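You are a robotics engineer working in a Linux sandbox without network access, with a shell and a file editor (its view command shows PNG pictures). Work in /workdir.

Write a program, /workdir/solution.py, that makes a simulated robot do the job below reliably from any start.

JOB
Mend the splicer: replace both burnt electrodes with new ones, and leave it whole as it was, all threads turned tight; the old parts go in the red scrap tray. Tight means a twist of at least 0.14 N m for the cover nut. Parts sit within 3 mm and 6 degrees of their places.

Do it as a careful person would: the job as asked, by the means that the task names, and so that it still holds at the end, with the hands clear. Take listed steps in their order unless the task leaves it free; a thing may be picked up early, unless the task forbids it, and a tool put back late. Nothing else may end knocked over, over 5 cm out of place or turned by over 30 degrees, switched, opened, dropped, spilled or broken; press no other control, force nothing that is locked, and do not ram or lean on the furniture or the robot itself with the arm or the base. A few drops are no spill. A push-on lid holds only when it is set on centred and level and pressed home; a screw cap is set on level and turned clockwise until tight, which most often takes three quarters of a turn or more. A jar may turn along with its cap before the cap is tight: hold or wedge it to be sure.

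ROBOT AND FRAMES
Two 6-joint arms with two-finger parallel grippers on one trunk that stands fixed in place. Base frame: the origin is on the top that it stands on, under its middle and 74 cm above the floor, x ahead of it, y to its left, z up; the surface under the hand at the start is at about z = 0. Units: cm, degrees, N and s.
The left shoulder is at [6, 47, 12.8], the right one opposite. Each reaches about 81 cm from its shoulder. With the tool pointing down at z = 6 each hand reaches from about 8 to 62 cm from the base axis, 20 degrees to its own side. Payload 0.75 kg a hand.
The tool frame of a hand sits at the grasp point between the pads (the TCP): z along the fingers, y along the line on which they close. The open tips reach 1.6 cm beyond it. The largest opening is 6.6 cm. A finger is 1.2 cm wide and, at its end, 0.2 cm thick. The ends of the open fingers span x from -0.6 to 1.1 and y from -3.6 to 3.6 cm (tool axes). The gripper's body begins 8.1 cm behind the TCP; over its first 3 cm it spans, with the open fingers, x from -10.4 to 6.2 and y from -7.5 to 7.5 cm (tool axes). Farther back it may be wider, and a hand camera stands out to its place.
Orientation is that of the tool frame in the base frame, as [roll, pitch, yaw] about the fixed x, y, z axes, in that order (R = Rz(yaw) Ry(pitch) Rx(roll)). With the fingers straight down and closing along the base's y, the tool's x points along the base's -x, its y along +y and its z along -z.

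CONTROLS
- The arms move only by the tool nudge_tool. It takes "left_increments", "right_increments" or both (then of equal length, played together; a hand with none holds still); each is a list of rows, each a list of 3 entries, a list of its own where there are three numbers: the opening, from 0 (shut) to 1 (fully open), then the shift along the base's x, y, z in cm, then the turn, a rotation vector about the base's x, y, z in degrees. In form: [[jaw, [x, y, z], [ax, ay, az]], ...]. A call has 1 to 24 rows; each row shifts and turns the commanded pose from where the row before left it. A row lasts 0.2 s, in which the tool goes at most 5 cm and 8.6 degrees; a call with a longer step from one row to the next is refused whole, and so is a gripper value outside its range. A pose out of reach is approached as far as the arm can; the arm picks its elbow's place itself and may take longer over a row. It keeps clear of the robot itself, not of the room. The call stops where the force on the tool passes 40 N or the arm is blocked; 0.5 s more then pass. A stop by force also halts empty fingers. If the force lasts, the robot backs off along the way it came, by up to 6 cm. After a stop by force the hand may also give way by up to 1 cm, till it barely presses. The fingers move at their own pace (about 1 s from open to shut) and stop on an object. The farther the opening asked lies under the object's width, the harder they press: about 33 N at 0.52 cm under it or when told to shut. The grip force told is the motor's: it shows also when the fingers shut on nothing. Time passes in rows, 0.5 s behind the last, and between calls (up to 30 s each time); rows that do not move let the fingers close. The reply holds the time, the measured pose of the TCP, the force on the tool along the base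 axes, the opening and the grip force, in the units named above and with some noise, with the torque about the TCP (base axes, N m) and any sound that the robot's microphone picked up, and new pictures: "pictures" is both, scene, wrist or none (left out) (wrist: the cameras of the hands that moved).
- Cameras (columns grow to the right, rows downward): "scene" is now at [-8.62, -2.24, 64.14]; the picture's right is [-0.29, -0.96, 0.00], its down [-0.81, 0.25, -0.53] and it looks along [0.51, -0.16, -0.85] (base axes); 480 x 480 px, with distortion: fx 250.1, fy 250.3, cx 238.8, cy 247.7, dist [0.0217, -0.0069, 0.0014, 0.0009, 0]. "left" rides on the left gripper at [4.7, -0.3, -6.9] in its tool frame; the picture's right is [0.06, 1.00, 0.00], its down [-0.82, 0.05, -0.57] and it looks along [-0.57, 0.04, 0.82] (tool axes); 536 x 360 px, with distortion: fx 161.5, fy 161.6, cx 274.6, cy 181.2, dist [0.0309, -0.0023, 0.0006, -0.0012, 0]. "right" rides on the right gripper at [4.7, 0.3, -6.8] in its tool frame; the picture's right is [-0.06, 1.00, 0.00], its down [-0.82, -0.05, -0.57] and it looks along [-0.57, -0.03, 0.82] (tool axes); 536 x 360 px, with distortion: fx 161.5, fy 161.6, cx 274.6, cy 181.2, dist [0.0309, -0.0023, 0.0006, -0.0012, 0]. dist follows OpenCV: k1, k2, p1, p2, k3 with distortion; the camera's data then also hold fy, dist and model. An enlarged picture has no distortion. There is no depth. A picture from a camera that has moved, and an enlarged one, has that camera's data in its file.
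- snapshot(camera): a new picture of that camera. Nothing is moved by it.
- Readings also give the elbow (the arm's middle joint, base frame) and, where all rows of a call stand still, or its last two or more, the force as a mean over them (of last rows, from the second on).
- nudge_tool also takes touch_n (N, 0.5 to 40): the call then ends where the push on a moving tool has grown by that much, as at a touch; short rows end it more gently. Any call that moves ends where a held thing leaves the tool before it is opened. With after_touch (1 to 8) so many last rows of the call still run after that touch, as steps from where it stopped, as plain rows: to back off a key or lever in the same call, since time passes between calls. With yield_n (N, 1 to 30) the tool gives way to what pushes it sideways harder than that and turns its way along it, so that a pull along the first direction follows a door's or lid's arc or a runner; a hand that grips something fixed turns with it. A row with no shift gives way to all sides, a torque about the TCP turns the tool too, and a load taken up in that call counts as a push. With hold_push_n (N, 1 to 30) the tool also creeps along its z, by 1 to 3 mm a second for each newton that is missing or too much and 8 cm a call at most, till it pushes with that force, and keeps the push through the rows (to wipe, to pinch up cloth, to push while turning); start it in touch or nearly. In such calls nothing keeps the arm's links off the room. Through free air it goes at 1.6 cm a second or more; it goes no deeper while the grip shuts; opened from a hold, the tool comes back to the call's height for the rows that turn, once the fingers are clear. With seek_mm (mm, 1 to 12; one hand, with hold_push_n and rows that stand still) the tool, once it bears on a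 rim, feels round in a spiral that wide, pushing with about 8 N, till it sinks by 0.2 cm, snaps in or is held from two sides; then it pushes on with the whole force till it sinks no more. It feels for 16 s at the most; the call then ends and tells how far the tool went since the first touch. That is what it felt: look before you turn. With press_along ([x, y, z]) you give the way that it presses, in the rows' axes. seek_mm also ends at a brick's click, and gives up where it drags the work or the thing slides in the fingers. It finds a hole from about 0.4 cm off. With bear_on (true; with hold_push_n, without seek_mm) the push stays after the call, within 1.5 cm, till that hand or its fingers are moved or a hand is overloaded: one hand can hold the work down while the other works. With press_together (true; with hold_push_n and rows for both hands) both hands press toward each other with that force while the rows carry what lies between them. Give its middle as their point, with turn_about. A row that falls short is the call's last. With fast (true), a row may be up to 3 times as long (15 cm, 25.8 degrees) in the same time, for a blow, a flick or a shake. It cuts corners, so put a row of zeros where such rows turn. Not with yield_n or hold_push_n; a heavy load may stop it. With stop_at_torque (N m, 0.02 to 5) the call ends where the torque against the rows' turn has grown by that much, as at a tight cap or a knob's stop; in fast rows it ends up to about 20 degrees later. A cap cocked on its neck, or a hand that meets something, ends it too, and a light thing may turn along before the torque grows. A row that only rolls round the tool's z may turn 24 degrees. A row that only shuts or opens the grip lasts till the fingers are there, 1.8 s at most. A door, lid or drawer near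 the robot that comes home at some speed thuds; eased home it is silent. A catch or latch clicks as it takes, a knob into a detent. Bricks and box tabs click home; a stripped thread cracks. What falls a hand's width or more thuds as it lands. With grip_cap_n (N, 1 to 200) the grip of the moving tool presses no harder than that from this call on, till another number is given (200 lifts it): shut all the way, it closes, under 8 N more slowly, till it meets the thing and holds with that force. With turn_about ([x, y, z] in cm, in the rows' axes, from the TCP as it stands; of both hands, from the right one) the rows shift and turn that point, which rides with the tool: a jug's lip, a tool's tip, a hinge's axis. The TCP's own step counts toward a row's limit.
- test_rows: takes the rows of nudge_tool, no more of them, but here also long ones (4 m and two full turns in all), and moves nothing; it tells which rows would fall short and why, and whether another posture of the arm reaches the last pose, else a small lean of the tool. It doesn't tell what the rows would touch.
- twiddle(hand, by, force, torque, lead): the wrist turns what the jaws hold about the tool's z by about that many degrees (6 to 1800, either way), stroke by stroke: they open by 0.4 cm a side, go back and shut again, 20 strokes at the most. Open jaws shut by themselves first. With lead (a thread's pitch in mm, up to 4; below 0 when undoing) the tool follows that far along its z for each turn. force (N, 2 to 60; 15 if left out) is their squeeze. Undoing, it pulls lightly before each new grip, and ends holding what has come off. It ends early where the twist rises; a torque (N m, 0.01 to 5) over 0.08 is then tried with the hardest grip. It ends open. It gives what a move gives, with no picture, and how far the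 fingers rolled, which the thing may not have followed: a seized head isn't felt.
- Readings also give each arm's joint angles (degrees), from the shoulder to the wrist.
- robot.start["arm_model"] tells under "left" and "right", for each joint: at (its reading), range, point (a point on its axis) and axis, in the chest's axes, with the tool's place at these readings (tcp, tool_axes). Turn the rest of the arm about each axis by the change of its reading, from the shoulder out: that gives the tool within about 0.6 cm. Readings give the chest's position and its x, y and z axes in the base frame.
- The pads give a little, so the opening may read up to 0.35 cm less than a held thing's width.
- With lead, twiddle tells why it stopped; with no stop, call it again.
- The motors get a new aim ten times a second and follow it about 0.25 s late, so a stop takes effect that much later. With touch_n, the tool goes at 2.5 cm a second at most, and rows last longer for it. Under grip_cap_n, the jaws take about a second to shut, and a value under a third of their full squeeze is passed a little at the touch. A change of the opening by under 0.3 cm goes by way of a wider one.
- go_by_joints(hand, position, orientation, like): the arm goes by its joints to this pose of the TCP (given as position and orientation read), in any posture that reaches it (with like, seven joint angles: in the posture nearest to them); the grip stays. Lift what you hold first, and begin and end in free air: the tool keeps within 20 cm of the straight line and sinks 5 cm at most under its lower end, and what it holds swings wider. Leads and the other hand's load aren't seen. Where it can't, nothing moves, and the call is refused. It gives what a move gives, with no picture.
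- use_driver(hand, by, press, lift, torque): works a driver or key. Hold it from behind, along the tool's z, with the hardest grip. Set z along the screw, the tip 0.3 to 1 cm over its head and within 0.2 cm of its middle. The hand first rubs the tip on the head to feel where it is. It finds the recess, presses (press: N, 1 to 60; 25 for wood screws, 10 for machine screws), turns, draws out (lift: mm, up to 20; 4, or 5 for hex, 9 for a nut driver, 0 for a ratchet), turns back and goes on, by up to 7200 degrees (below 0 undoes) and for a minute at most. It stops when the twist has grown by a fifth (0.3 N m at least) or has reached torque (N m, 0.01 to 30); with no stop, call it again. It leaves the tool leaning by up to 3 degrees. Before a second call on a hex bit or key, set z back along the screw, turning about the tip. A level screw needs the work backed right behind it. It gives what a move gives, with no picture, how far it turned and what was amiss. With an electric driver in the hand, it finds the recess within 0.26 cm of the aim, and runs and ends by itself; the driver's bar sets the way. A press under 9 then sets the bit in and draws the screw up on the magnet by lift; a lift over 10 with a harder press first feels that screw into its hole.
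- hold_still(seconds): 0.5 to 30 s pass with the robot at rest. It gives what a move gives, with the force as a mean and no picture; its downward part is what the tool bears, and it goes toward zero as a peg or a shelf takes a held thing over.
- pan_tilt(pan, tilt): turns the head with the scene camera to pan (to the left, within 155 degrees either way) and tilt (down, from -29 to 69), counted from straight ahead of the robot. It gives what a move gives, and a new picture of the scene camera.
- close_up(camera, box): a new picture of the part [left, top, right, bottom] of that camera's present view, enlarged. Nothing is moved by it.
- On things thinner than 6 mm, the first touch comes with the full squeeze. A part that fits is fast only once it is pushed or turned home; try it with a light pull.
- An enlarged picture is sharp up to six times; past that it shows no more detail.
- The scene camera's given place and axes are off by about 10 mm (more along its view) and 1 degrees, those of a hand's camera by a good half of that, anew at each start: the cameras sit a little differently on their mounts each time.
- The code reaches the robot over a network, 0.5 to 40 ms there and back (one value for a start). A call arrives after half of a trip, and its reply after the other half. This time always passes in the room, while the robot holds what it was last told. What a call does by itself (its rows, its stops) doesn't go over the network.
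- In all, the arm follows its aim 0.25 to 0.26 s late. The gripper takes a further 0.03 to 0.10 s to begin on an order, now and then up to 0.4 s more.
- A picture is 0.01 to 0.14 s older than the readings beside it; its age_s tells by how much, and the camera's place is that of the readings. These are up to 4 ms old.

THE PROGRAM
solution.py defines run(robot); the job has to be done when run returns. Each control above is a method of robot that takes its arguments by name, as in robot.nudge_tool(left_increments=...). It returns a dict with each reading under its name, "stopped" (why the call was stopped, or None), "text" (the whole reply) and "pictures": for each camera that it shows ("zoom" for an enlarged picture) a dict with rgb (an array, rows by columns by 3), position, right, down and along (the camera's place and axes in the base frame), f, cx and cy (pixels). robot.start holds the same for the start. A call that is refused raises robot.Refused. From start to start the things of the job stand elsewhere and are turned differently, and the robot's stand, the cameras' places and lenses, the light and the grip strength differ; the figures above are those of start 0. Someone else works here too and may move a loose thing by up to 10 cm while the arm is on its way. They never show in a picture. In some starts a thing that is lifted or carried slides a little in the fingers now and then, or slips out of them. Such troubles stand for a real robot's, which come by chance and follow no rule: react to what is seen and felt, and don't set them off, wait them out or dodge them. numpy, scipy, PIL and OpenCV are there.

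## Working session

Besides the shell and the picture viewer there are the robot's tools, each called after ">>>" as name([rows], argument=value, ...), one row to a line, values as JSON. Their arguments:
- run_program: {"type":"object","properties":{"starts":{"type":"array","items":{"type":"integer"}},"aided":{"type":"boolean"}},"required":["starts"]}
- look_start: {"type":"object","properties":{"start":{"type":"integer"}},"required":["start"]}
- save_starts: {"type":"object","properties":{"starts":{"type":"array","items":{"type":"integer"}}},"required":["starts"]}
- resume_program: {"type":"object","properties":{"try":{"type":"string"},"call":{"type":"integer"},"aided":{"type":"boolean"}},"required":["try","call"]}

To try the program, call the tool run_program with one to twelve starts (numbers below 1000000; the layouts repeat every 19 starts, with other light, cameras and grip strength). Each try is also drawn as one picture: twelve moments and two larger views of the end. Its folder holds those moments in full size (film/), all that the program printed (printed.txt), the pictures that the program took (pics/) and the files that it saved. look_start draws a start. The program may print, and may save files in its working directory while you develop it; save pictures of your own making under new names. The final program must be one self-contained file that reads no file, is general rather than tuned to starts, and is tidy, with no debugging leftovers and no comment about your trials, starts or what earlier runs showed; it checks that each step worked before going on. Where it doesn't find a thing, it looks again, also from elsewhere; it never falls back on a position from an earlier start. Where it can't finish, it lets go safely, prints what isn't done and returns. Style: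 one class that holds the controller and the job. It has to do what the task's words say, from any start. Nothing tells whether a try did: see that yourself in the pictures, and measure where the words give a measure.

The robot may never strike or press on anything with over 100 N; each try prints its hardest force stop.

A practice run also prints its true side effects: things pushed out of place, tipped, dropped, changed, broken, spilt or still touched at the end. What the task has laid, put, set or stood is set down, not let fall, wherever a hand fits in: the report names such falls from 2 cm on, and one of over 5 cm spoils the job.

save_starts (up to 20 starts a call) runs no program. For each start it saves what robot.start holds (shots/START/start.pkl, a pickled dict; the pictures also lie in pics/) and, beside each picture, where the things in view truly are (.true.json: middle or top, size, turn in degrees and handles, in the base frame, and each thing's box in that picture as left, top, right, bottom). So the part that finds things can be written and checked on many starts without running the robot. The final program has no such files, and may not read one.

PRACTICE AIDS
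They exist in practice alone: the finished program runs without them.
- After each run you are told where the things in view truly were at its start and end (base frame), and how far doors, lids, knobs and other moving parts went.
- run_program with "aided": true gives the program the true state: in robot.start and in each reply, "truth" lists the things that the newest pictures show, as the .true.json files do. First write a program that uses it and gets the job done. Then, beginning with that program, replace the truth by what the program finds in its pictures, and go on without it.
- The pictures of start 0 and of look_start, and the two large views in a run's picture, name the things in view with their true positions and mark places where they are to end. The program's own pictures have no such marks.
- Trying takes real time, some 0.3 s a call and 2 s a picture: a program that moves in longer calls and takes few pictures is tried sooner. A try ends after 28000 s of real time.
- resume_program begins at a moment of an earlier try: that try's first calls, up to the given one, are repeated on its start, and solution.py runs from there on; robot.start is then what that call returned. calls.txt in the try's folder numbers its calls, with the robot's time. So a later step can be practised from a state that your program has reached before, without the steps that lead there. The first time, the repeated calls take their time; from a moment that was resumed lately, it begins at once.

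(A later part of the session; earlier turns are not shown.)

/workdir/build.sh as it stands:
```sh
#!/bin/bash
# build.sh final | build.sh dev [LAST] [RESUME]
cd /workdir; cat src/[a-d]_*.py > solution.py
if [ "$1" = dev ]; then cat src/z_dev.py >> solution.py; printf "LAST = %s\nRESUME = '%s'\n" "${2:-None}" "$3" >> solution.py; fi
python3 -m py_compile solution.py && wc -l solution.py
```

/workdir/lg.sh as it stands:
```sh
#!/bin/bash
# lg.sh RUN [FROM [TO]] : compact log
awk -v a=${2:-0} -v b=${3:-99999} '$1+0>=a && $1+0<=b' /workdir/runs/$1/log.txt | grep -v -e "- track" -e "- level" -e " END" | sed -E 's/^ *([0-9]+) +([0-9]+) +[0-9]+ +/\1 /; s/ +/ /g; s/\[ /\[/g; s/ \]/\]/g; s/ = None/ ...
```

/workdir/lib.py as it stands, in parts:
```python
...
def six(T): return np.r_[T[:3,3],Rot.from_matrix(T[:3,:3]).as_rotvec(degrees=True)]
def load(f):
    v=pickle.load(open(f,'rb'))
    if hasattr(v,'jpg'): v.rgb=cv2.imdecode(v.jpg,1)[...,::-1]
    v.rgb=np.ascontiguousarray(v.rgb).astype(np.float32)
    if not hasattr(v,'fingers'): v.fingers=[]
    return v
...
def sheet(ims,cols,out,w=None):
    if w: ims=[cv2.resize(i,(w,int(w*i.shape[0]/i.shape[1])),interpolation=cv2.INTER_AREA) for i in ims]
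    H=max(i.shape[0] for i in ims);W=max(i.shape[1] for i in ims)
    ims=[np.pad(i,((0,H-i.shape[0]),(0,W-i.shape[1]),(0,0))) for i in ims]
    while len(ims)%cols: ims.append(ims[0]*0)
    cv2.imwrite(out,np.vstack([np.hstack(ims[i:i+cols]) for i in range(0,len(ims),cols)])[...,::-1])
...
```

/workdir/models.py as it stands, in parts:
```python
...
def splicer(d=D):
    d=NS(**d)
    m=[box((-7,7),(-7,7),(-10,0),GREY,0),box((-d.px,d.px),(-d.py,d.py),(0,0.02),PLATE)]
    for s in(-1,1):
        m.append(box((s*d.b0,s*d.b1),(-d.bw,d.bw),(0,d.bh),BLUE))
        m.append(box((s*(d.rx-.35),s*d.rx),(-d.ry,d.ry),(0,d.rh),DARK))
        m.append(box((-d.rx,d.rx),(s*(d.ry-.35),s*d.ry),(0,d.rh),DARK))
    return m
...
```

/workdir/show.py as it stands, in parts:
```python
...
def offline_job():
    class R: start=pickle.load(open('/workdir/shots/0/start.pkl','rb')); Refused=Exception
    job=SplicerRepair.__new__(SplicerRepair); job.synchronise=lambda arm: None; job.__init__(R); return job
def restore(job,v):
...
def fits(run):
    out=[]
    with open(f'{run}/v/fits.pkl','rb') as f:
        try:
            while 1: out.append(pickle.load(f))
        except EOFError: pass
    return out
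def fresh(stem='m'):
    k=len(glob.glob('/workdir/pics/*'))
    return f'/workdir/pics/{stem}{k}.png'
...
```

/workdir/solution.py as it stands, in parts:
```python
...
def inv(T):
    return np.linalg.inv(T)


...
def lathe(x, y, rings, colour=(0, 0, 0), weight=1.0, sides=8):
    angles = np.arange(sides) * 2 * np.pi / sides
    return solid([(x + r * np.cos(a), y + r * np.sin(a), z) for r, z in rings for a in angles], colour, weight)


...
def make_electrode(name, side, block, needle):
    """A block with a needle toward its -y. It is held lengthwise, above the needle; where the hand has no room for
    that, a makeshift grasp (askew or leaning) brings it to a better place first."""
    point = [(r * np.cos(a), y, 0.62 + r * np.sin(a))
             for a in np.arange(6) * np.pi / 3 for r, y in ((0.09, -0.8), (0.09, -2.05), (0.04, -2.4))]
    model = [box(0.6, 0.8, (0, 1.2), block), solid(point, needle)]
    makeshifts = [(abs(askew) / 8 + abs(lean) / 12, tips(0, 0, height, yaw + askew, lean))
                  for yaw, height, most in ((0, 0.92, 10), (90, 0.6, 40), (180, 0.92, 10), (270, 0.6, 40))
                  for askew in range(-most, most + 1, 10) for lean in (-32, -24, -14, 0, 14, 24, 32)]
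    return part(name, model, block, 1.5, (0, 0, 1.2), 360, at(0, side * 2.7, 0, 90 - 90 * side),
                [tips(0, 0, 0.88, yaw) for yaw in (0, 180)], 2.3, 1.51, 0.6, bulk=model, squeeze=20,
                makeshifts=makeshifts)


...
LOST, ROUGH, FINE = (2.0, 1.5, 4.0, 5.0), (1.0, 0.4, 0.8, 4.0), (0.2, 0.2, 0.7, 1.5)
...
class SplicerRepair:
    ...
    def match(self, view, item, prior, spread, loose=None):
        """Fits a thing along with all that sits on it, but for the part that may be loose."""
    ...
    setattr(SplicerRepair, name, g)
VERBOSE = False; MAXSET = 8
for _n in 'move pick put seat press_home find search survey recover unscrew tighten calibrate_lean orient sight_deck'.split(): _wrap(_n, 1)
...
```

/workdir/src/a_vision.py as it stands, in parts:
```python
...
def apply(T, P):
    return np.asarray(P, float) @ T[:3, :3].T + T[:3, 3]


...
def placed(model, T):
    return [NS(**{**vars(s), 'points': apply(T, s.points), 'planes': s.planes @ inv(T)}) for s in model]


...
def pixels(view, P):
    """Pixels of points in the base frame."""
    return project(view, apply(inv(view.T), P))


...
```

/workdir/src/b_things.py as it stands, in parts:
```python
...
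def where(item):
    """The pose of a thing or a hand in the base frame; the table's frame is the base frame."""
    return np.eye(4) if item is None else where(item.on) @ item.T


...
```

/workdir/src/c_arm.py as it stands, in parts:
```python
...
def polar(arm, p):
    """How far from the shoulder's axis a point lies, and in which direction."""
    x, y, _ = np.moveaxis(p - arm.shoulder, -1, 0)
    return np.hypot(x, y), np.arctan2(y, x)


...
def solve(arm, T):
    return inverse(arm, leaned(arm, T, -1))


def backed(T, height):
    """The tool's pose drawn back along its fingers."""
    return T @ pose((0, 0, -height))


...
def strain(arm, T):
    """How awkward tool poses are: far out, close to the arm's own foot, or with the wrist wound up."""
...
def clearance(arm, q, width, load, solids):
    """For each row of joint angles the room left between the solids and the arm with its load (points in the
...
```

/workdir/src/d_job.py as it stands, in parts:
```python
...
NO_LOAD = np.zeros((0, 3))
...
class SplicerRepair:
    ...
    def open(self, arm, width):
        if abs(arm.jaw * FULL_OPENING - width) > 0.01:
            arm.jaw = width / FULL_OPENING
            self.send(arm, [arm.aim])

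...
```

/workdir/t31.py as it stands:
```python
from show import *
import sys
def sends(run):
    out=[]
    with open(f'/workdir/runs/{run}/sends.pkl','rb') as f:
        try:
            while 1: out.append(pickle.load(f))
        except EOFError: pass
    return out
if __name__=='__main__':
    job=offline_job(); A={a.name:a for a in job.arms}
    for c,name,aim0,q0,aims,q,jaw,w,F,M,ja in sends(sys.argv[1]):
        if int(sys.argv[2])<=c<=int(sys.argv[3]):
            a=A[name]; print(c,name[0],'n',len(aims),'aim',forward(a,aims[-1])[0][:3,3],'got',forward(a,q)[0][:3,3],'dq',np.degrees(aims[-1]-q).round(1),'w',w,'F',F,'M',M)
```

```bash
cd /workdir; s=$(grep "===== 15" runs/038_start46/log.txt | awk '{print $1}'); W=135 ./lg.sh 038_start46 $s 813 | grep -v -e find -e survey -e "match v[0-9]* [sefw][cplie][arns ]" | head -50; for r in 41:728:740 44:405:418 45:425:439; do IFS=: read a b c <<< $r; W=135 ./lg.sh 038_start$a $b $c | grep -v -e survey | head -24; echo; done
```

```text
750 < put = True 
750 ===== 15 put back the second cover nut
750 > move second cover nut splicer
751 - plan second cover nut splicer = 
751 > pick second cover nut
752 - travel left [33.21 25.97 5.28 -0.01 0.02 0.1] 
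753 match v129 second cover nut q 0.97 d 0.4 [33.42 26. -0.84 -0.01 0.04 0.1] shift [-0.08 0.03 -0.24]
755 match v130 second cover nut q 0.89 d 1.3 [33.53 25.97 -0.64 -0.02 0.04 0.1] shift [0.11 -0.03 0.2]
760 - settle left [33.23 25.97 1.54 0. 0. 0.1] calls 5 err [0.02 0.03 0.07]
764 - lower left [33.23 25.97 0.24 0. 0. 0.1] 0.50 = -0.04 calls 4 err [0.03 -0.05 0.04]
764 - settle left [33.23 25.97 0.24 0. 0. 0.1] calls 0 err [0.03 -0.05 0.04]
766 - shut left second cover nut 0.20 w 2.03 tw -0.04 q5 -36.1 lag 0.06 z 1.82
767 < pick = True 
767 > put second cover nut
767 > seat second cover nut 
769 - travel left [14. 2.65 17.35 0. 0.04 -78.63] 
770 - roll left -150 = True w 2.03 tw -0.01 q5 -149.8 lag -0.21 z 18.89
771 match v131 splicer q 0.93 d 0.2 [16.24 4.82 10.28 -0.03 -0.16 -77.94] shift [-0.11 0.22 0.]
773 match v132 second cover nut q 0.59 d 0.1 [14. 2.44 12.99 0.15 0.09 71.49] shift [-0. -0.06 0.03]
773 match v132 splicer q 0.93 d 1.0 [16.25 4.75 10.17 -0.09 -0. -78.94] shift [0.02 -0.09 -0.11]
775 - settle left [13.82 2.22 13.56 -0.05 0.1 70.59] [0.02 -0.04 2.43] 0.06 0.20 calls 2 err [0.04 0.01 -0.08]
779 - lower left [13.82 2.22 12.76 -0.05 0.1 70.59] 0.32 = 0.04 calls 4 err [0.03 -0.07 -0.04]
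780 > tighten left second cover nut
782 - roll left 0.43 6.50 = True w 2.03 tw 0.01 q5 0.1 lag 0.30 z 14.29
783 - roll left 150 6.50 = True w 2.03 tw 0.00 q5 149.8 lag 0.24 z 14.29
786 - roll left -150 = True w 3.34 tw -0.02 q5 -149.6 lag -0.39 z 14.39
787 match v133 splicer q 0.82 d 1.4 [16.24 4.78 10.33 0.16 -0.13 -77.83] shift [-0.01 0.03 0.16]
791 - settle left [13.86 2.17 12.91 0. 0. 70.6] (0, 0, np.float64(1.6)) calls 4 err [-0.04 -0.02 0.06]
793 SETBACK in shut left second cover nut : the fingers did not get hold of the second cover nut
793 > recover second cover nut
801 match v136 splicer q 0.89 d 2.8 [16.39 4.45 9.79 0.04 -0.48 -80.43] shift [-0. 1.88 -0.21]
801 match v136 splicer q 0.90 d 8.0 [16.39 4.45 9.79 0.02 -0.51 -80.44] shift [-0. 1.88 -0.21]
801 match v136 splicer q 0.88 d 10.2 [16.39 4.46 9.79 0.06 -0.48 -80.42] shift [-0. 1.88 -0.21]
809 match v144 mirror bridge q 1.00 d 0.5 [0.21 19.86 -0.21 -0.05 -0.08 -92.29] shift [-0.18 0.18 -0.21]
810 - plan second cover nut splicer = 
810 > pick second cover nut
812 - travel left [13.93 2.56 17.78 0.04 -0.48 -80.43] 
813 match v145 splicer q 0.86 d 4.5 [16.15 4.68 10.23 -0.32 1.02 -79.] shift [-0.24 0.22 0.44]
813 match v145 second cover nut q 0.18 d 0.7 [14.1 2.52 12.35 0. -0. -79.01] shift [0.11 0.18 -0.02]
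813 SETBACK in pick second cover nut : the second cover nut is not seen in the splicer
813 > recover second cover nut
728 < tighten = True 
728 < seat = True 
731 match v123 splicer q 0.91 d 0.1 [15.76 -6.03 10.46 -0.07 0.12 82.05] shift [0.01 -0.03 0.01]
731 match v123 first cover nut q 0.92 d 0.0 [13.34 -3.85 12.15 -0.01 -0.01 82.05] shift [0.01 0.02 -0.01]
732 < put = True 
732 ===== 15 put back the second cover nut
732 > move second cover nut splicer
733 - plan second cover nut splicer = 
733 > pick second cover nut
735 - travel right [-17.66 -28.06 6.37 0.02 -0.01 -179.9] 
736 match v124 second cover nut q 0.98 d 0.0 [-18.11 -28.01 0.44 0.04 -0.01 -179.9] shift [-0.16 0.05 -0.06]
738 match v125 second cover nut q 0.00 d 0.0 [-18.09 -28.01 0.43 0.04 -0.01 -179.9] shift [0.02 -0. -0.01]
738 SETBACK in pick second cover nut : the second cover nut is not where it was
738 > recover second cover nut

406 - lower right [18.85 -23.38 0.59 0.08 -0.22 43.33] = 0.83 calls 6 err [-0.21 -0.14 -0.82]
410 match v63 scrap tray q 1.00 d 0.8 [18.74 -25.96 0.64 -0.22 -0.72 -91.68] shift [0.03 0.03 0.13]
410 match v63 second burnt el q 0.96 d 0.4 [19.04 -23.5 0.79 -0.65 -0.31 41.49] shift [0. -0.27 0.15]
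410 < put = True 
410 ===== 10 fit the first new el
410 > move first new el splicer
411 - plan first new el splicer = 
411 > pick first new el
414 - travel right [-4.11 -28.16 5.87 -0.07 -0.23 -141.98] 
415 match v64 first new el q 1.00 d 2.5 [-5.02 -28.33 0.49 -0.17 0.12 36.47] shift [-0.91 -0.15 0.5]
417 match v65 first new el q 0.00 d 0.0 [-5.02 -28.33 0.49 -0.17 0.12 36.47] shift [-0. 0. -0.]
417 SETBACK in pick first new el : the first new el is not where it was
417 > recover first new el

425 - plan first new el splicer = 
425 > pick first new el
428 - travel right [0.53 -33.21 5.35 -16.18 20.64 74.23] 
429 match v82 el holder q 0.00 d 0.0 [5.68 -28.05 -0.26 0.29 0.57 -90.04] shift [0. 0. 0.]
429 match v82 first new el q 0.95 d 0.3 [0.08 -35.73 -0.03 -0.32 -0.49 -104.78] shift [0.05 -0.51 0.1]
431 match v83 first new el q 0.93 d 0.1 [0.1 -35.77 -0. -0.42 -0.57 -105.16] shift [0.02 -0.04 0.02]
435 - settle right [0.24 -35.26 2.1 -15.66 20.47 73.67] calls 4 err [0.07 -0.05 0.06]
438 - lower right [0.1 -35.77 0.92 -15.66 20.47 73.67] 0.50 = 1.27 calls 3 err [0.15 -1. -0.93]
438 SETBACK in pick first new el : the fingers met something on their way to the first new el
438 > recover first new el
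```

```bash
cd /workdir; python3 show.py 038_start46 129 130 132 133 038_start41 125 038_start44 65 c=3 w=420
```

```text
129 second cover nut (1.0, 0.4, 0.8, 4.0) was 0.97 now 0.94 [33.42 26.   -0.84 -0.01  0.03  0.1 ] 53
130 second cover nut (0.2, 0.2, 0.7, 1.5) was 0.89 now 0.90 [33.53 25.97 -0.64 -0.02  0.04  0.1 ] 75
132 second cover nut (0.2, 0.2, 2.0, 2.0) was 0.59 now 0.57 [14.    2.44 12.98  0.15  0.09 71.49] 69
132 splicer (0.2, 0.2, 0.7, 1.5) was 0.93 now 0.93 [ 16.25   4.75  10.17  -0.07   0.02 -78.94] 720
133 splicer (0.2, 0.2, 0.7, 1.5) was 0.82 now 0.81 [ 16.24   4.78  10.33   0.16  -0.1  -77.82] 773
125 second cover nut (0.2, 0.2, 0.7, 1.5) was 0.00 now 0.00 [ -18.08  -28.01    0.43    0.04   -0.01 -179.9 ] 90
65 first new electrode (0.2, 0.2, 0.7, 1.5) was 0.00 now 0.00 [ -5.03 -28.33   0.49  -0.17   0.12  36.47] 99
/workdir/pics/m14.png
```

View /workdir/pics/m14.png

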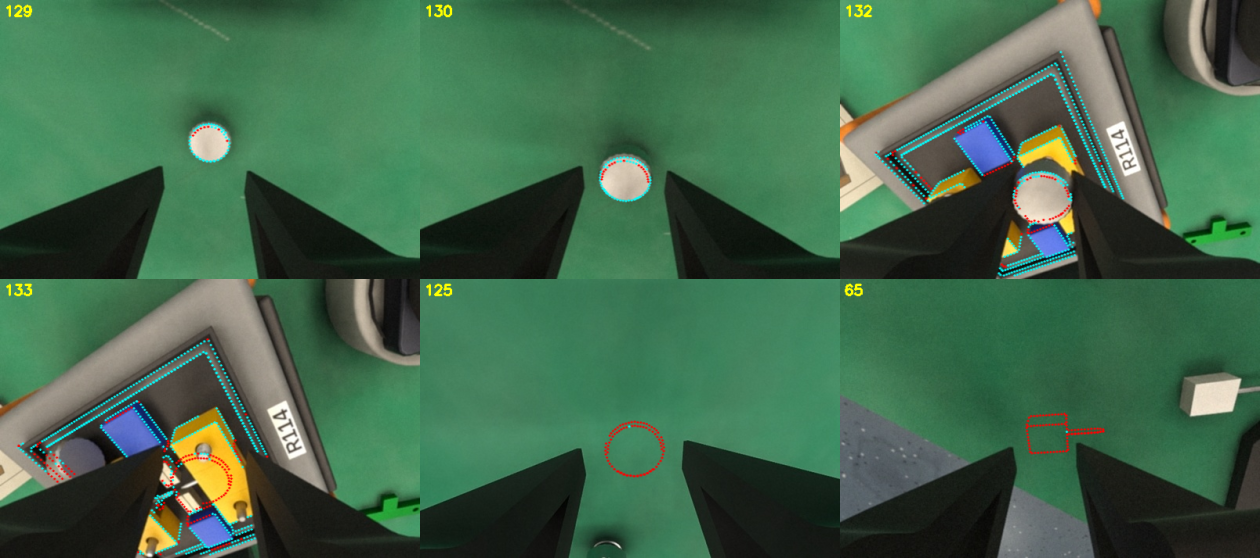

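```bash
cd /workdir; for r in runs/038_*; do echo -n "${r: -2}: "; awk '/> seat/{n=$6" "$7" "$8} /- lower/ && / 0.32 = /{match($0,/0.32 = [-0-9.]+/); printf "%s:%s ", substr(n,1,1) substr(n,index(n," ")+1,1), substr($0,RSTART+7,RLENGTH-7)} END{print ""}' $r/log.txt; done; python3 - <<'EOF'
import pickle,glob
v=pickle.load(open('/workdir/runs/038_start46/v/133.pkl','rb'))
for t in v.truth: print({k:t[k] for k in t if k in('name','centre','size','tilt')})
EOF
```

```text
39: wc:0.39 wc:0.36 wc:0.39 wc:0.41 wc:0.41 wc:0.54 wc:0.34 wc:0.38 wc:1.05 wc:1.13 wc:0.57 
40: wc:0.42 wc:0.81 wc:0.59 wc:0.74 wc:0.39 wc:0.72 wc:0.46 wc:0.39 wc:0.50 wc:0.14 wc:0.37 
41: wc:0.44 wc:0.41 wc:0.39 wc:0.75 wc:0.41 wc:0.39 wc:0.38 wc:0.41 wc:0.31 wc:0.09 wc:0.37 wc:0.45 
42: 
43: wc:0.63 wc:0.37 wc:0.90 wc:0.40 wc:0.71 wc:0.36 wc:0.42 wc:0.47 wc:0.36 wc:0.24 wc:0.18 wc:0.76 wc:0.61 wc:0.97 wc:0.56 wc:1.19 wc:1.05 wc:0.21 wc:0.31 
44: wc:0.53 wc:0.40 wc:0.50 wc:3.08 wc:2.60 wc:0.45 wc:0.55 wc:0.55 wc:0.57 wc:0.24 
45: wc:0.25 wc:0.40 wc:0.42 wc:0.43 wc:0.32 wc:0.47 wc:0.40 wc:0.29 
46: wc:0.60 wc:0.47 wc:0.43 wc:0.51 wc:0.48 wc:0.04 
47: 
48: wc:0.63 wc:0.42 wc:0.39 wc:0.42 wc:0.43 wc:0.38 wc:0.46 wc:0.33 wc:0.41 wc:0.30 
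49: 
50: 
{'name': 'splicer body', 'centre': [16.4, 4.7, 6.3], 'size': [14.8, 15.0, 12.6], 'tilt': 0}
{'name': 'new electrode', 'centre': [14.7, 4.4, 10.6], 'size': [1.2, 3.2, 1.2], 'tilt': 0}
{'name': 'electrode cover', 'centre': [13.9, 4.2, 10.9], 'size': [5.3, 2.2, 1.7], 'tilt': 0}
{'name': 'new electrode', 'centre': [18.4, 5.0, 10.6], 'size': [1.2, 3.2, 1.2], 'tilt': 0}
{'name': 'electrode cover', 'centre': [19.3, 5.1, 10.8], 'size': [5.3, 2.2, 1.7], 'tilt': 0}
{'name': 'mirror bridge', 'centre': [0.5, 21.2, 0.5], 'size': [3.1, 7.2, 1.0], 'tilt': 0}
{'name': 'cover nut', 'centre': [20.3, 1.5, 11.1], 'size': [2.2, 2.2, 1.8], 'tilt': 68}
{'name': 'cover nut', 'centre': [19.5, 3.4, 12.6], 'size': [2.2, 2.2, 1.8], 'tilt': 0}
{'name': 'wind hood', 'centre': [21.4, 26.1, 2.9], 'size': [10.4, 9.6, 5.7], 'tilt': 0}
{'name': 'red scrap tray', 'size': [11.4, 8.4]}
{'name': 'electrode holder', 'centre': [6.0, -23.5, 0.5], 'size': [8.0, 7.2, 1.0], 'tilt': 0}
{'name': 'red scrap tray', 'centre': [19.5, -26.9, 1.3], 'size': [12.0, 9.0, 2.5], 'tilt': 0}
{'name': 'leaflet', 'centre': [41.8, -15.6, 13.3], 'size': [42.0, 19.3, 26.5], 'tilt': 0}
```

```bash
cd /workdir; cat > t34.py <<'EOF'
from show import *
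ims=[]
for run in ('46','44','48'):
    R='/workdir/runs/038_start'+run
    for n,name,prior,spread,loose,T,q in fits(R):
        if tuple(spread)==(0.2,0.2,2.0,2.0) and 'nut' in name:
            v=load(f'{R}/v/{n:03d}.pkl'); c=pixels(v,apply(T,(0,0,1.2))).astype(int)
            ims.append(cv2.resize(v.rgb[c[1]-90:c[1]+80,c[0]-85:c[0]+85].astype(np.uint8),None,fx=2,fy=2,interpolation=cv2.INTER_CUBIC))
out=fresh(); sheet(ims[:4],4,out); print(out)
EOF
python3 t34.py
```

```text
/workdir/pics/m15.png
```

View /workdir/pics/m15.png

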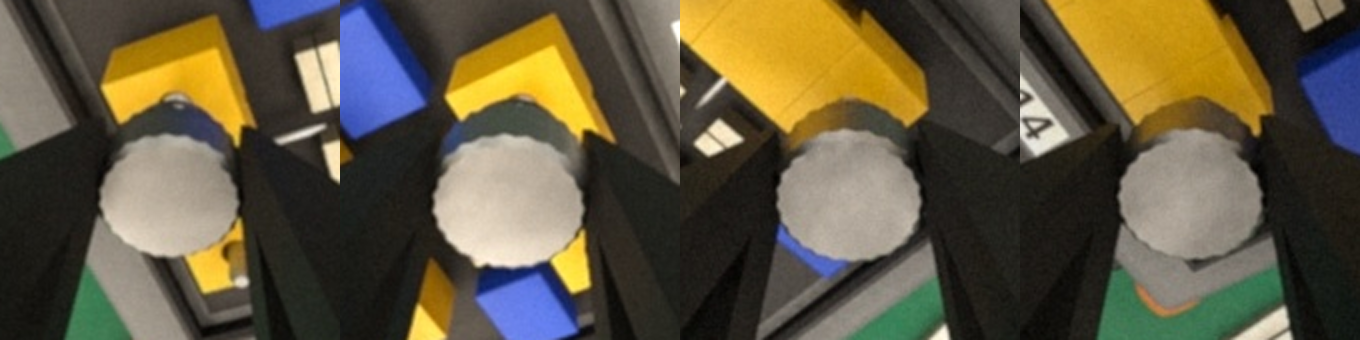

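```bash
cd /workdir; ls runs/038_start48/state0[89]*; cat > t35.py <<'EOF'
from show import *
job=offline_job()
data=[]
for run in sorted(glob.glob('/workdir/runs/038_*')):
    for n,name,prior,spread,loose,T,q in fits(run):
        if 'nut' in name and tuple(spread)==(0.25,0.2,1.5,3.0): data.append((run,n,name,prior))
print(len(data))
for r in (1.03,1.06,1.09):
    zs=[];qs=[]
    for run,n,name,prior in data[::2]:
        v=load(f'{run}/v/{n:03d}.pkl'); names=restore(job,v); it=names[name]
        it.model=[lathe(0,0,[(r,1.78),(r,1.8)],(200,200,200),sides=16),lathe(0,0,[(r,.8),(r,1.78)],(60,60,60),0,16),lathe(0,0,[(.75,0),(.75,.8)],(60,60,60),0)]
        S=job.match(v,job.splicer,job.splicer.T,FINE,it); job.splicer.T=S.T
        P=S.T@it.seat; res=job.match(v,it,P,(.3,.6,1,1)); d=(inv(P)@res.T)[:3,3]
        zs.append(d[2]); qs.append(res.quality)
    print(r,np.percentile(zs,[5,25,50,75,95]),np.percentile(qs,[5,25,50,75]))
EOF
python3 t35.py; ./build.sh dev 9 $PWD/runs/038_start48/$(basename runs/038_start48/state08*) ; sed -i 's/\[tips(0, 0, 0.88, yaw) for yaw in (0, 180)\]/[tips(0, 0, 0.38, yaw) for yaw in (0, 180)]/' solution.py; grep -c "0, 0.38, yaw" solution.py
```

```text
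runs/038_start48/state08_372.pkl
runs/038_start48/state09_402.pkl
63
1.03 [-0.42 -0.3  -0.05  0.26  0.35] [0.23 0.9  0.96 1.  ]
1.06 [-0.62 -0.04  0.03  0.08  0.31] [0.24 0.91 0.95 0.97]
1.09 [-0.73 -0.3  -0.17 -0.12  0.04] [0.25 0.92 0.95 0.97]
1490 solution.py
1
```

>>> resume_program(try="runs/038_start48", call=372, aided=true)

```text
start 48: the program ran to its end; ended at 603 s after 83 calls; force stops 0; side effects: none; picture: runs/039_start48/film.png
truly, at the start (base frame, cm): splicer body middle [23.4, 8.4, 6.3], turned 90.0 degrees; new electrode middle [32.4, 25.3, 0.6], turned -78.0 degrees; new electrode middle [6.1, 7.6, 0.6], turned 162.0 degrees; wind hood middle [23.3, 8.4, 12.9], turned 90.0 degrees; red scrap tray top [10.5, 27.0, 0.4], turned 90.0 degrees; electrode holder middle [24.0, 23.5, 0.5], turned 90.0 degrees; red scrap tray middle [10.5, 27.0, 1.3], turned 90.0 degrees
truly, at the end (base frame, cm): splicer body middle [23.4, 8.4, 6.3], turned 90.0 degrees; new electrode middle [32.4, 25.3, 0.6], turned -78.0 degrees; electrode cover middle [-5.6, 31.7, 0.9], turned -7.0 degrees; new electrode middle [6.1, 7.6, 0.6], turned 162.0 degrees; electrode cover middle [23.8, 56.3, 0.9], turned 83.0 degrees; mirror bridge middle [-17.8, 36.6, 0.5], turned 83.0 degrees; cover nut middle [33.1, 53.0, 0.9], turned -70.0 degrees; cover nut middle [0.0, 13.8, 0.9], turned 117.0 degrees; wind hood middle [27.1, 41.3, 2.9], turned 173.0 degrees; burnt electrode middle [25.2, 8.4, 10.6], turned 90.0 degrees; burnt electrode middle [9.9, 23.4, 1.0], turned 135.0 degrees; red scrap tray top [10.5, 27.0, 0.4], turned 90.0 degrees; electrode holder middle [24.0, 23.5, 0.5], turned 90.0 degrees; red scrap tray middle [10.5, 27.0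, 1.3], turned 90.0 degrees
SB 391 the fingers did not get hold of the first burnt electrode
```

```bash
cd /workdir; W=150 ./lg.sh 039_start48 | grep -v -e find -e survey -e "match v[0-9]* [a-z]* [a-z]* [a-z ]*q.*xxx" | awk '$1<393 || $1>418' | head -40; python3 t31.py 039_start48 380 391 | cut -c1-140
```

```text
372 ===== 8 scrap the first burnt el
372 > move first burnt el scrap tray
373 - plan first burnt el scrap tray = 
373 > pick first burnt el
376 - travel left [20.5 7.72 15.51 0. 0. -83.37] 
377 match v1 splicer q 0.94 d 1.0 [23.02 8.61 10.08 -0.71 -0.28 96.5] shift [-0.16 0.58 -0.05]
377 match v1 first burnt el q 0.98 d 0.2 [20.26 8.34 10.09 -0.51 0.19 95.84] shift [-0. 0.01 0.03]
379 match v2 splicer q 0.86 d 0.7 [23.02 8.69 10.1 0.27 0.44 96.77] shift [0.08 0.06 0.04]
379 match v2 first burnt el q 0.86 d 0.3 [20.36 8.38 10.12 -1.23 0.45 95.33] shift [-0.01 -0.01 -0.03]
380 - settle left [20.36 8.38 11.8 0. 0. -84.67] calls 1 err [0.03 -0.02 0.26]
384 - lower left [20.36 8.38 10.5 0. 0. -84.67] 0.50 = 0.14 calls 4 err [-0.08 0.02 -0.14]
389 - settle left [20.36 8.38 10.5 0. 0. -84.67] calls 5 err [-0.06 0.02 -0.11]
391 SETBACK in shut left first burnt el 0.20 : the fingers did not get hold of the first burnt el
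391 > recover first burnt el
419 match v25 second el cover q 0.98 d 2.3 [-5.97 31.5 0.08 0.07 -0.64 172.95] shift [0.86 0.02 0.08]
420 - plan first burnt el scrap tray = 
420 > pick first burnt el
423 - travel left [20.39 8.3 15.57 -0.82 -0.89 -91.3] 
424 match v26 splicer q 0.88 d 3.6 [23.03 8.74 10.11 -0.24 -0.27 96.49] shift [-0.07 0.53 -0.07]
424 match v26 first burnt el q 0.78 d 5.4 [20.26 8.41 10.16 -0.61 0.93 101.9] shift [-0.04 -0.01 0.07]
424 < pick = False 
425 - plan first burnt el scrap tray = 
425 > pick first burnt el
426 - travel left [20.27 8.5 15.54 -0.88 -0.57 -78.1] 
427 match v27 splicer q 0.93 d 0.0 [23.04 8.72 10.07 0.13 0.02 96.59] shift [0.05 -0.02 -0.02]
427 match v27 first burnt el q 0.82 d 0.2 [20.33 8.39 10.18 -0.75 1.25 102.96] shift [0. 0. 0.03]
429 match v28 splicer q 0.78 d 0.2 [23.03 8.7 10.09 -0.03 0.33 96.78] shift [-0.03 -0.01 0.02]
429 match v28 first burnt el q 0.70 d 0.6 [20.23 8.33 10.17 -0.69 1.92 104.88] shift [-0.09 -0.05 -0.03]
431 - settle left [20.23 8.33 11.85 0. 0. -75.1] calls 2 err [-0.07 0.03 0.01]
435 - lower left [20.23 8.33 10.55 0. 0. -75.1] 0.50 = 0.11 calls 4 err [0.03 0.04 -0.11]
435 - settle left [20.23 8.33 10.55 0. 0. -75.1] calls 0 err [0.03 0.04 -0.11]
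437 - shut left first burnt el 0.20 w 1.71 tw -0.01 q5 6.3 lag -0.02 z 12.36
439 < pick = True 
439 > put first burnt el
441 - travel left [10.34 24.39 6.03 0.1 0.18 135.37] 
442 match v29 scrap tray q 0.99 d 4.1 [9.8 26.97 0.31 -0.37 -0.29 -82.77] shift [-0.52 0. 0.27]
449 - lower left [10.13 24.4 0.09 0.33 0.11 142.52] = 1.16 calls 5 err [-0.11 0.31 -1.15]
453 match v30 scrap tray q 0.99 d 0.3 [9.76 26.93 0.33 -0.41 -0.23 -82.71] shift [-0.04 -0.04 0.02]
453 match v30 first burnt el q 0.93 d 0.1 [10.12 23.98 0.67 -0.43 0.17 -38.23] shift [-0.08 -0.05 -0.03]
453 < put = True 
380 l n 2 aim [20.43  8.11 13.5 ] got [20.37  8.13 13.12] dq [ 0.2 -0.2 -0.4 -0.3  0.4  0.2] w 2.29 F [0.0, -0.3, 2.9] M [0.12, -0.05, 0.01]
381 l n 3 aim [20.37  7.99 12.9 ] got [20.41  8.08 12.83] dq [ 0.  -0.3  0.3 -0.3 -0.6  0.2] w 2.29 F [0.3, -1.7, 4.9] M [0.28, -0.01, -0.06
382 l n 3 aim [20.46  8.01 12.55] got [20.42  8.07 12.5 ] dq [ 0.2 -0.3  0.3 -0.3 -0.6  0.1] w 2.29 F [-0.3, -1.9, 3.5] M [0.29, -0.01, -0.0
383 l n 3 aim [20.47  8.01 12.2 ] got [20.47  8.11 12.2 ] dq [ 0.1 -0.2  0.2 -0.3 -0.6 -0. ] w 2.28 F [1.7, -3.9, 10.1] M [0.33, -0.03, 0.02
384 l n 1 aim [20.56  7.88 13.09] got [20.48  8.09 12.22] dq [-0.1 -0.8 -0.6  0.2  0.2 -0.1] w 2.28 F [2.3, -4.5, 2.6] M [0.24, 0.09, 0.05]
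385 l n 2 aim [20.37  7.97 12.2 ] got [20.55  8.07 12.2 ] dq [-0.3 -0.1  0.1 -0.  -0.3 -0.2] w 2.29 F [1.5, 0.1, 6.0] M [0.3, 0.04, -0.05]
386 l n 2 aim [20.33  8.07 12.2 ] got [20.54  8.07 12.18] dq [-0.3 -0.1  0.1 -0.   0.1 -0.2] w 2.3 F [3.7, -7.1, 11.0] M [0.27, 0.04, -0.01]
387 l n 2 aim [20.29  8.16 12.2 ] got [20.52  8.09 12.18] dq [-0.2 -0.   0.  -0.   0.4 -0.2] w 2.31 F [2.2, -3.4, 7.4] M [-0.2, -0.34, -0.02
388 l n 2 aim [20.29  8.16 12.2 ] got [20.51  8.1  12.18] dq [-0.2 -0.  -0.  -0.   0.4 -0.2] w 2.31 F [1.9, -1.1, 6.4] M [-0.24, -0.27, -0.0
389 l n 2 aim [20.37  7.95 12.44] got [20.46  8.09 12.19] dq [-0.1 -0.  -0.4 -0.2  0.3  0.1] w 2.31 F [-0.8, 2.5, 4.7] M [-0.17, -0.32, -0.0
390 l n 1 aim [20.55  7.86 13.08] got [20.46  8.09 12.2 ] dq [-0.  -0.9 -0.5  0.  -0.  -0.1] w 2.3 F [1.3, -5.2, 5.0] M [0.3, -0.1, -0.04]
391 l n 1 aim [20.55  7.86 13.08] got [20.4   8.06 12.3 ] dq [-0.  -0.7 -0.5  0.3 -0.  -0.1] w 1.78 F [-0.1, 3.9, 2.2] M [-0.23, -0.2, -0.04
```

```bash
cd /workdir; ./build.sh dev 9 $PWD/runs/038_start48/state08_372.pkl ; sed -i 's/\[tips(0, 0, 0.88, yaw) for yaw in (0, 180)\], 2.3, 1.51/[tips(0, 0, 0.45, yaw) for yaw in (90, 270)], 1.7, 1.11/; s/MAXSET = 8/MAXSET = 0/' solution.py; grep -c "0, 0.45, yaw" solution.py
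```

```text
1490 solution.py
1
```

>>> resume_program(try="runs/038_start48", call=372, aided=true)

```text
start 48: the program ran to its end; ended at 530 s after 10 calls; force stops 0; side effects: mend body is still touched; picture: runs/040_start48/film.png
truly, at the start (base frame, cm): splicer body middle [23.4, 8.4, 6.3], turned 90.0 degrees; new electrode middle [32.4, 25.3, 0.6], turned -78.0 degrees; new electrode middle [6.1, 7.6, 0.6], turned 162.0 degrees; wind hood middle [23.3, 8.4, 12.9], turned 90.0 degrees; red scrap tray top [10.5, 27.0, 0.4], turned 90.0 degrees; electrode holder middle [24.0, 23.5, 0.5], turned 90.0 degrees; red scrap tray middle [10.5, 27.0, 1.3], turned 90.0 degrees
truly, at the end (base frame, cm): splicer body middle [23.4, 8.4, 6.3], turned 90.0 degrees; new electrode middle [32.4, 25.3, 0.6], turned -78.0 degrees; electrode cover middle [-5.6, 31.7, 0.9], turned -7.0 degrees; new electrode middle [6.1, 7.6, 0.6], turned 162.0 degrees; electrode cover middle [23.8, 56.3, 0.9], turned 83.0 degrees; mirror bridge middle [-17.8, 36.6, 0.5], turned 83.0 degrees; cover nut middle [33.1, 53.0, 0.9], turned -70.0 degrees; cover nut middle [0.0, 13.8, 0.9], turned 117.0 degrees; wind hood middle [27.1, 41.3, 2.9], turned 173.0 degrees; burnt electrode middle [25.2, 8.4, 10.6], turned 90.0 degrees; burnt electrode middle [21.5, 8.4, 10.6], turned -90.0 degrees; red scrap tray top [10.5, 27.0, 0.4], turned 90.0 degrees; electrode holder middle [24.0, 23.5, 0.5], turned 90.0 degrees; red scrap tray middle [10.5, 27.0, 1.3], turned 90.0 degrees; leaflet middle [-16.8, 0.5, 13.3], turned 88.0 degrees
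", line 1483, in g
    f()
    ~^^
  File "solution.py", line 1425, in g
    try: r = f(self, *a, **k)
             ~^^^^^^^^^^^^^^^
  File "solution.py", line 1317, in move
    if (item.on is way.arm or self.pick(way, item)) and self.put(way, item) and way.carrier is carrier:
                              ~~~~~~~~~^^^^^^^^^^^
  File "solution.py", line 1428, in g
    if _S.setbacks > MAXSET: log('SETBACK in', text, ':', e); raise SystemError('too many setbacks')
                                                              ^^^^^^^^^^^^^^^^^^^^^^^^^^^^^^^^^^^^^^
SystemError: too many setbacks
```

```bash
cd /workdir; W=150 ./lg.sh 040_start48 | head -16; python3 t31.py 040_start48 378 392 | cut -c1-125
```

```text
372 ===== 8 scrap the first burnt el
372 > move first burnt el scrap tray
373 - plan first burnt el scrap tray = 
373 > pick first burnt el
376 - travel left [20.5 7.72 15.58 0. 0. 6.63] 
377 match v1 splicer q 0.94 d 0.5 [23.02 8.7 10.07 -0.07 -0.02 96.48] shift [-0.16 0.66 -0.06]
377 match v1 first burnt el q 0.98 d 0.1 [20.32 8.38 10.13 -0.14 -0.33 96.66] shift [-0.01 -0.01 0.05]
379 match v2 splicer q 0.78 d 0.3 [23.08 8.72 10.1 0.08 0.17 96.73] shift [0.07 0.02 0.03]
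379 match v2 first burnt el q 0.76 d 0.0 [20.39 8.41 10.16 0.05 -0.43 97.] shift [-0.01 0.01 -0.]
379 - settle left [20.39 8.41 11.91 0. 0. 7.] calls 0 err [0.05 0.02 -0.19]
382 - lower left [20.39 8.41 10.61 0. 0. 7.] 0.50 = 0.90 calls 3 err [-0.07 0.17 -0.9]
382 SETBACK in pick first burnt el : the fingers met something on their way to the first burnt el
382 Traceback (most recent call last):
 File "solution.py", line 1425, in g
 try: r = f(self, *a, **k)
 ~^^^^^^^^^^^^^^^
378 l n 4 aim [20.71  8.35 13.88] got [20.64  8.45 13.68] dq [-0.1 -0.2 -0.1  0.3 -0.2  0.1] w 1.69 F [1.7, -1.6, 3.9] M [0.1
380 l n 3 aim [20.73  8.36 13.31] got [20.76  8.31 13.11] dq [ 0.1 -0.5  0.4 -0.3 -0.3 -0. ] w 1.67 F [-0.1, -2.1, 6.6] M [0.
381 l n 3 aim [20.74  8.38 13.85] got [20.76  8.31 13.1 ] dq [ 0.  -1.3  0.4 -0.1 -0.4 -0.2] w 1.67 F [3.5, -9.3, 3.9] M [0.2
382 l n 1 aim [20.84  8.1  13.99] got [20.76  8.32 13.09] dq [-0.  -0.9 -0.5  0.   0.  -0. ] w 1.67 F [-0.8, 0.5, -0.9] M [0.
```

```bash
cd /workdir; W=200 ./lg.sh 038_start49 385 392 | head; W=200 ./lg.sh 038_start50 196 202 | head; cat > t36.py <<'EOF'
from show import *
import sys
def state_job(path):
    job=offline_job(); state,first=pickle.load(open(path,'rb'))
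    for old,new in zip(state['things'],job.things): vars(old).update({k:v for k,v in vars(new).items() if k not in ('T','on','seat')})
    vars(job).update(state); return job
if __name__=='__main__':
  for run,k,get in (('038_start49',9,lambda j:j.burnt[1]),('038_start50',5,lambda j:j.nuts[1])):
    job=state_job(glob.glob(f'/workdir/runs/{run}/state{k:02d}_*')[0]); it=get(job)
    print(six(job.splicer.T),six(job.leaflet.T))
    for arm in job.arms:
        for g in it.grasps:
            T=where(it)@g; q=solve(arm,np.stack([T,backed(T,5)]))
            rooms=[clearance(arm,q,it.opening,NO_LOAD,s) for s in (job.mast,placed(job.leaflet.bulk,job.leaflet.T))]
            print(arm.name,np.degrees(q[0]).round(),np.degrees(q[1,[2,4]]).round(),'reach %.1f'%polar(arm,T[:3,3])[0],strain(arm,T),rooms)
EOF
python3 t36.py
```

```text
388 - lower right [13.93 -23.77 0.53 0.04 -0.21 -2.44] = 0.70 calls 6 err [-0.05 -0.21 -0.7]
392 match v70 scrap tray q 0.99 d 0.2 [13.94 -21.25 0.32 0.39 0.16 87.46] shift [-0.02 0. -0.]
392 match v70 first burnt el q 1.00 d 0.9 [13.81 -23.22 0.48 0.24 -0.34 175.52] shift [-0.07 0.4 0.27]
392 < put = True 
392 ===== 9 scrap the second burnt el
392 > move second burnt el scrap tray
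392 SETBACK in plan second burnt el scrap tray : there is no way to take the second burnt el to its place
392 > recover second burnt el
198 - lower right [47.68 -48.99 -0.68 0. 0. -0.] = 1.11 calls 5 err [0.02 0.1 -1.11]
202 match v39 first cover nut q 0.96 d 0.0 [47.99 -49.03 -0.03 0. 0.01 90.1] shift [0.01 0.07 0.06]
202 < put = True 
202 ===== 5 take off the second cover nut
202 > move second cover nut None
202 SETBACK in plan second cover nut None : there is no way to take the second cover nut to its place
202 > recover second cover nut
[ 13.69  -5.03  10.11   0.    -0.   -99.63] [  41.     3.5    0.    -0.    -0.  -102. ]
left [ -84.   34.   59.   -1.   87. -164.] [49. 97.] reach 51.5 6.209373185755402 [array([7.66, 9.53]), array([14.57, 16.42])]
left [-84.  36.  56.  -1.  88.  15.] [46. 99.] reach 52.1 5.7250688458485826 [array([7.48, 9.35]), array([14.54, 16.42])]
right [83. 15. 90.  0. 73.  3.] [83. 82.] reach 43.0 0.5162882016308594 [array([7.66, 9.53]), array([14.57, 16.42])]
right [  83.   13.   92.    0.   72. -177.] [85. 81.] reach 42.4 inf [array([7.48, 9.35]), array([14.54, 16.42])]
[ 40.81 -13.52  10.11   0.    -0.   101.52] [ 15.5 -14.    0.    0.    0.   87. ]
left [ -58.   62.   11.    3.  109. -159.] [ 11. 113.] reach 69.0 inf [array([19.46, 19.59]), array([6.17, 6.81])]
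left [-58.  62.  11.   3. 109. 111.] [ 11. 113.] reach 69.0 inf [array([18.42, 19.12]), array([6.17, 6.81])]
left [-58.  62.  11.   3. 109.  21.] [ 11. 113.] reach 69.0 inf [array([19.46, 19.59]), array([6.17, 6.81])]
left [-58.  62.  11.   3. 109. -69.] [ 11. 113.] reach 69.0 inf [array([19.46, 19.59]), array([6.17, 6.81])]
right [ 43.  33.  57.   2.  89. -58.] [ 46. 100.] reach 51.5 5.117989373675851 [array([28.18, 28.55]), array([-0.21, -0.39])]
right [  43.   33.   57.    2.   89. -148.] [ 46. 100.] reach 51.5 5.839840344371378 [array([28.04, 28.04]), array([-0.21, -0.39])]
right [ 43.  33.  57.   2.  89. 122.] [ 46. 100.] reach 51.5 5.434149309650673 [array([28.18, 28.55]), array([-0.21, -0.39])]
right [43. 33. 57.  2. 89. 32.] [ 46. 100.] reach 51.5 5.101795106506453 [array([28.18, 28.55]), array([-0.21, -0.39])]
```

```bash
cd /workdir; grep -h -e "> pick.*new el" -e "shut.*new el" -e "SETBACK.*new el" runs/038_*/log.txt | sed -E 's/ +/ /g; s/electrode//; s/^ ([0-9]+) [0-9]+ [0-9]+/\1/; s/tw .*//' | cut -c1-130 | awk '/> pick/{printf "\n%s", $0; next} {printf " | %s %s", $(NF-1), $NF}' | sed 's/> pick way//; s/first new\|second new//' | grep -v "grasp \[ *0.88.*to splicer"; python3 t31.py 038_start45 432 438 | cut -c1-150; grep "END" runs/038_start45/log.txt | cut -c1-500
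```

```text
413 (right cost 13.8 grasp [ 0.6 18.82 -18.82 88.56] to None [ 51. -52. -90.])   | w 1.12
529 (right cost 23.8 grasp [ 0.6 25.07 14.47 -117.94] to None [ 27. -43. 180.])   | w 1.12
474 (left cost 16.6 grasp [ 0.92 0. -24. 0. ] to None [24. 14. 0.])   | w 1.50
504 (right cost 18.8 grasp [ 0.92 -37.42 0. 176.07] to None [ 24. -31. -90.])   | w 1.50
561 (right cost 15.5 grasp [ 0.6 -18.82 18.82 88.56] to None [ 24. -31. 90.])   | w 1.11
446 (right cost 18.4 grasp [ 0.6 -25.07 25.07 87.44] to None [ 54. -43. 180.])   | w 1.11
425 (right cost 19.7 grasp [ 0.92 -37.42 0. 176.07] to None [ 51. -61. -90.])   | met some
505 (right cost 19.8 grasp [ 0.92 -49.61 0. 173.03] to None [ 51. -61. 90.])   | w 1.49
445 (right cost 19.1 grasp [ 0.92 -21.94 0. 178.66] to None [ 21. -13. 180.])   | w 1.50
507 (right cost 12.7 grasp [ 0.92 -21.94 0. 178.66] to None [ 21. -13. 180.])   | w 1.50
436 (left cost 38.1 grasp [ 0.92 -0. -0. -170. ] to None [ 12. -10. 90.])   | w 1.51
432 r n 2 aim [  0.48 -34.15   3.54] got [  0.46 -34.22   3.38] dq [ 0.4 -1.3  0.3 -0.4 -0.4  0.6] w 3.01 F [-0.6, 6.3, -1.8] M [-0.25, 0.04, -0.01]
433 r n 2 aim [  0.48 -34.15   3.54] got [  0.44 -34.21   3.34] dq [ 0.2 -1.3  0.3 -0.3 -0.2  0.3] w 3.01 F [-1.0, 6.3, -1.1] M [-0.28, 0.02, 0.06]
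434 r n 2 aim [  0.5  -34.35   3.62] got [  0.41 -34.24   3.33] dq [ 0.1 -1.3  0.2 -0.4  0.5  0.2] w 3.01 F [0.6, 3.4, -3.1] M [0.14, 0.04, -0.05]
435 r n 2 aim [  0.52 -34.33   3.62] got [  0.41 -34.3    3.38] dq [-0.2 -1.1  0.2 -0.3  0.3  0.1] w 3.01 F [-2.3, 5.2, -4.8] M [0.27, 0.03, -0.07]
436 r n 3 aim [  0.29 -34.39   2.98] got [  0.28 -34.23   3.1 ] dq [ 0.1 -0.3  0.6  0.  -0.6  0.2] w 3.01 F [-0.8, 1.0, 4.2] M [-0.25, -0.05, 0.08]
437 r n 4 aim [  0.32 -34.52   2.66] got [  0.28 -34.2    2.99] dq [ 0.2 -0.3  1.1  0.  -1.2  0.4] w 3.01 F [0.7, 1.5, 4.2] M [-0.28, 0.09, 0.02]
438 r n 1 aim [  0.21 -33.8    3.18] got [  0.19 -33.87   3.19] dq [-0.1 -0.4  0.2  0.  -0.5 -0. ] w 3.01 F [0.6, -5.1, 0.3] M [0.28, -0.05, -0.01]
 973 1418 1958  END {'leaflet': (None, [47.0, -11.5, 0.0, -0.0, -0.0, -94.5]), 'splicer': (None, [19.2, -8.8, 9.8, -0.0, -0.0, -107.2]), 'scrap tray': (None, [19.7, -32.1, -1.0, -0.4, 0.3, -90.3]), 'electrode holder': (None, [37.5, -43.9, -0.1, 0.1, 0.0, -89.9]), 'first new electrode': ('splicer', [21.8, -9.5, 9.7, 0.5, 0.6, -108.3]), 'second new electrode': ('splicer', [16.6, -8.0, 9.8, 0.4, -0.8, 73.8]), 'wind hood': ('splicer', [19.2, -8.8, 9.7, 0.2, -1.1, 73.0]), 'mirror bridge': ('splicer',
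```

```bash
cd /workdir; cat > t37.py <<'EOF'
from show import *
ims=[]
for n in (136,145):
    v=load(f'/workdir/runs/038_start46/v/{n:03d}.pkl'); ims.append(v.rgb.astype(np.uint8)); print(v.rgb.shape,v.f)
out=fresh(); sheet(ims,2,out); print(out)
EOF
python3 t37.py
```

```text
(480, 480, 3) 754.2
(357, 536, 3) 325.0
/workdir/pics/m16.png
```

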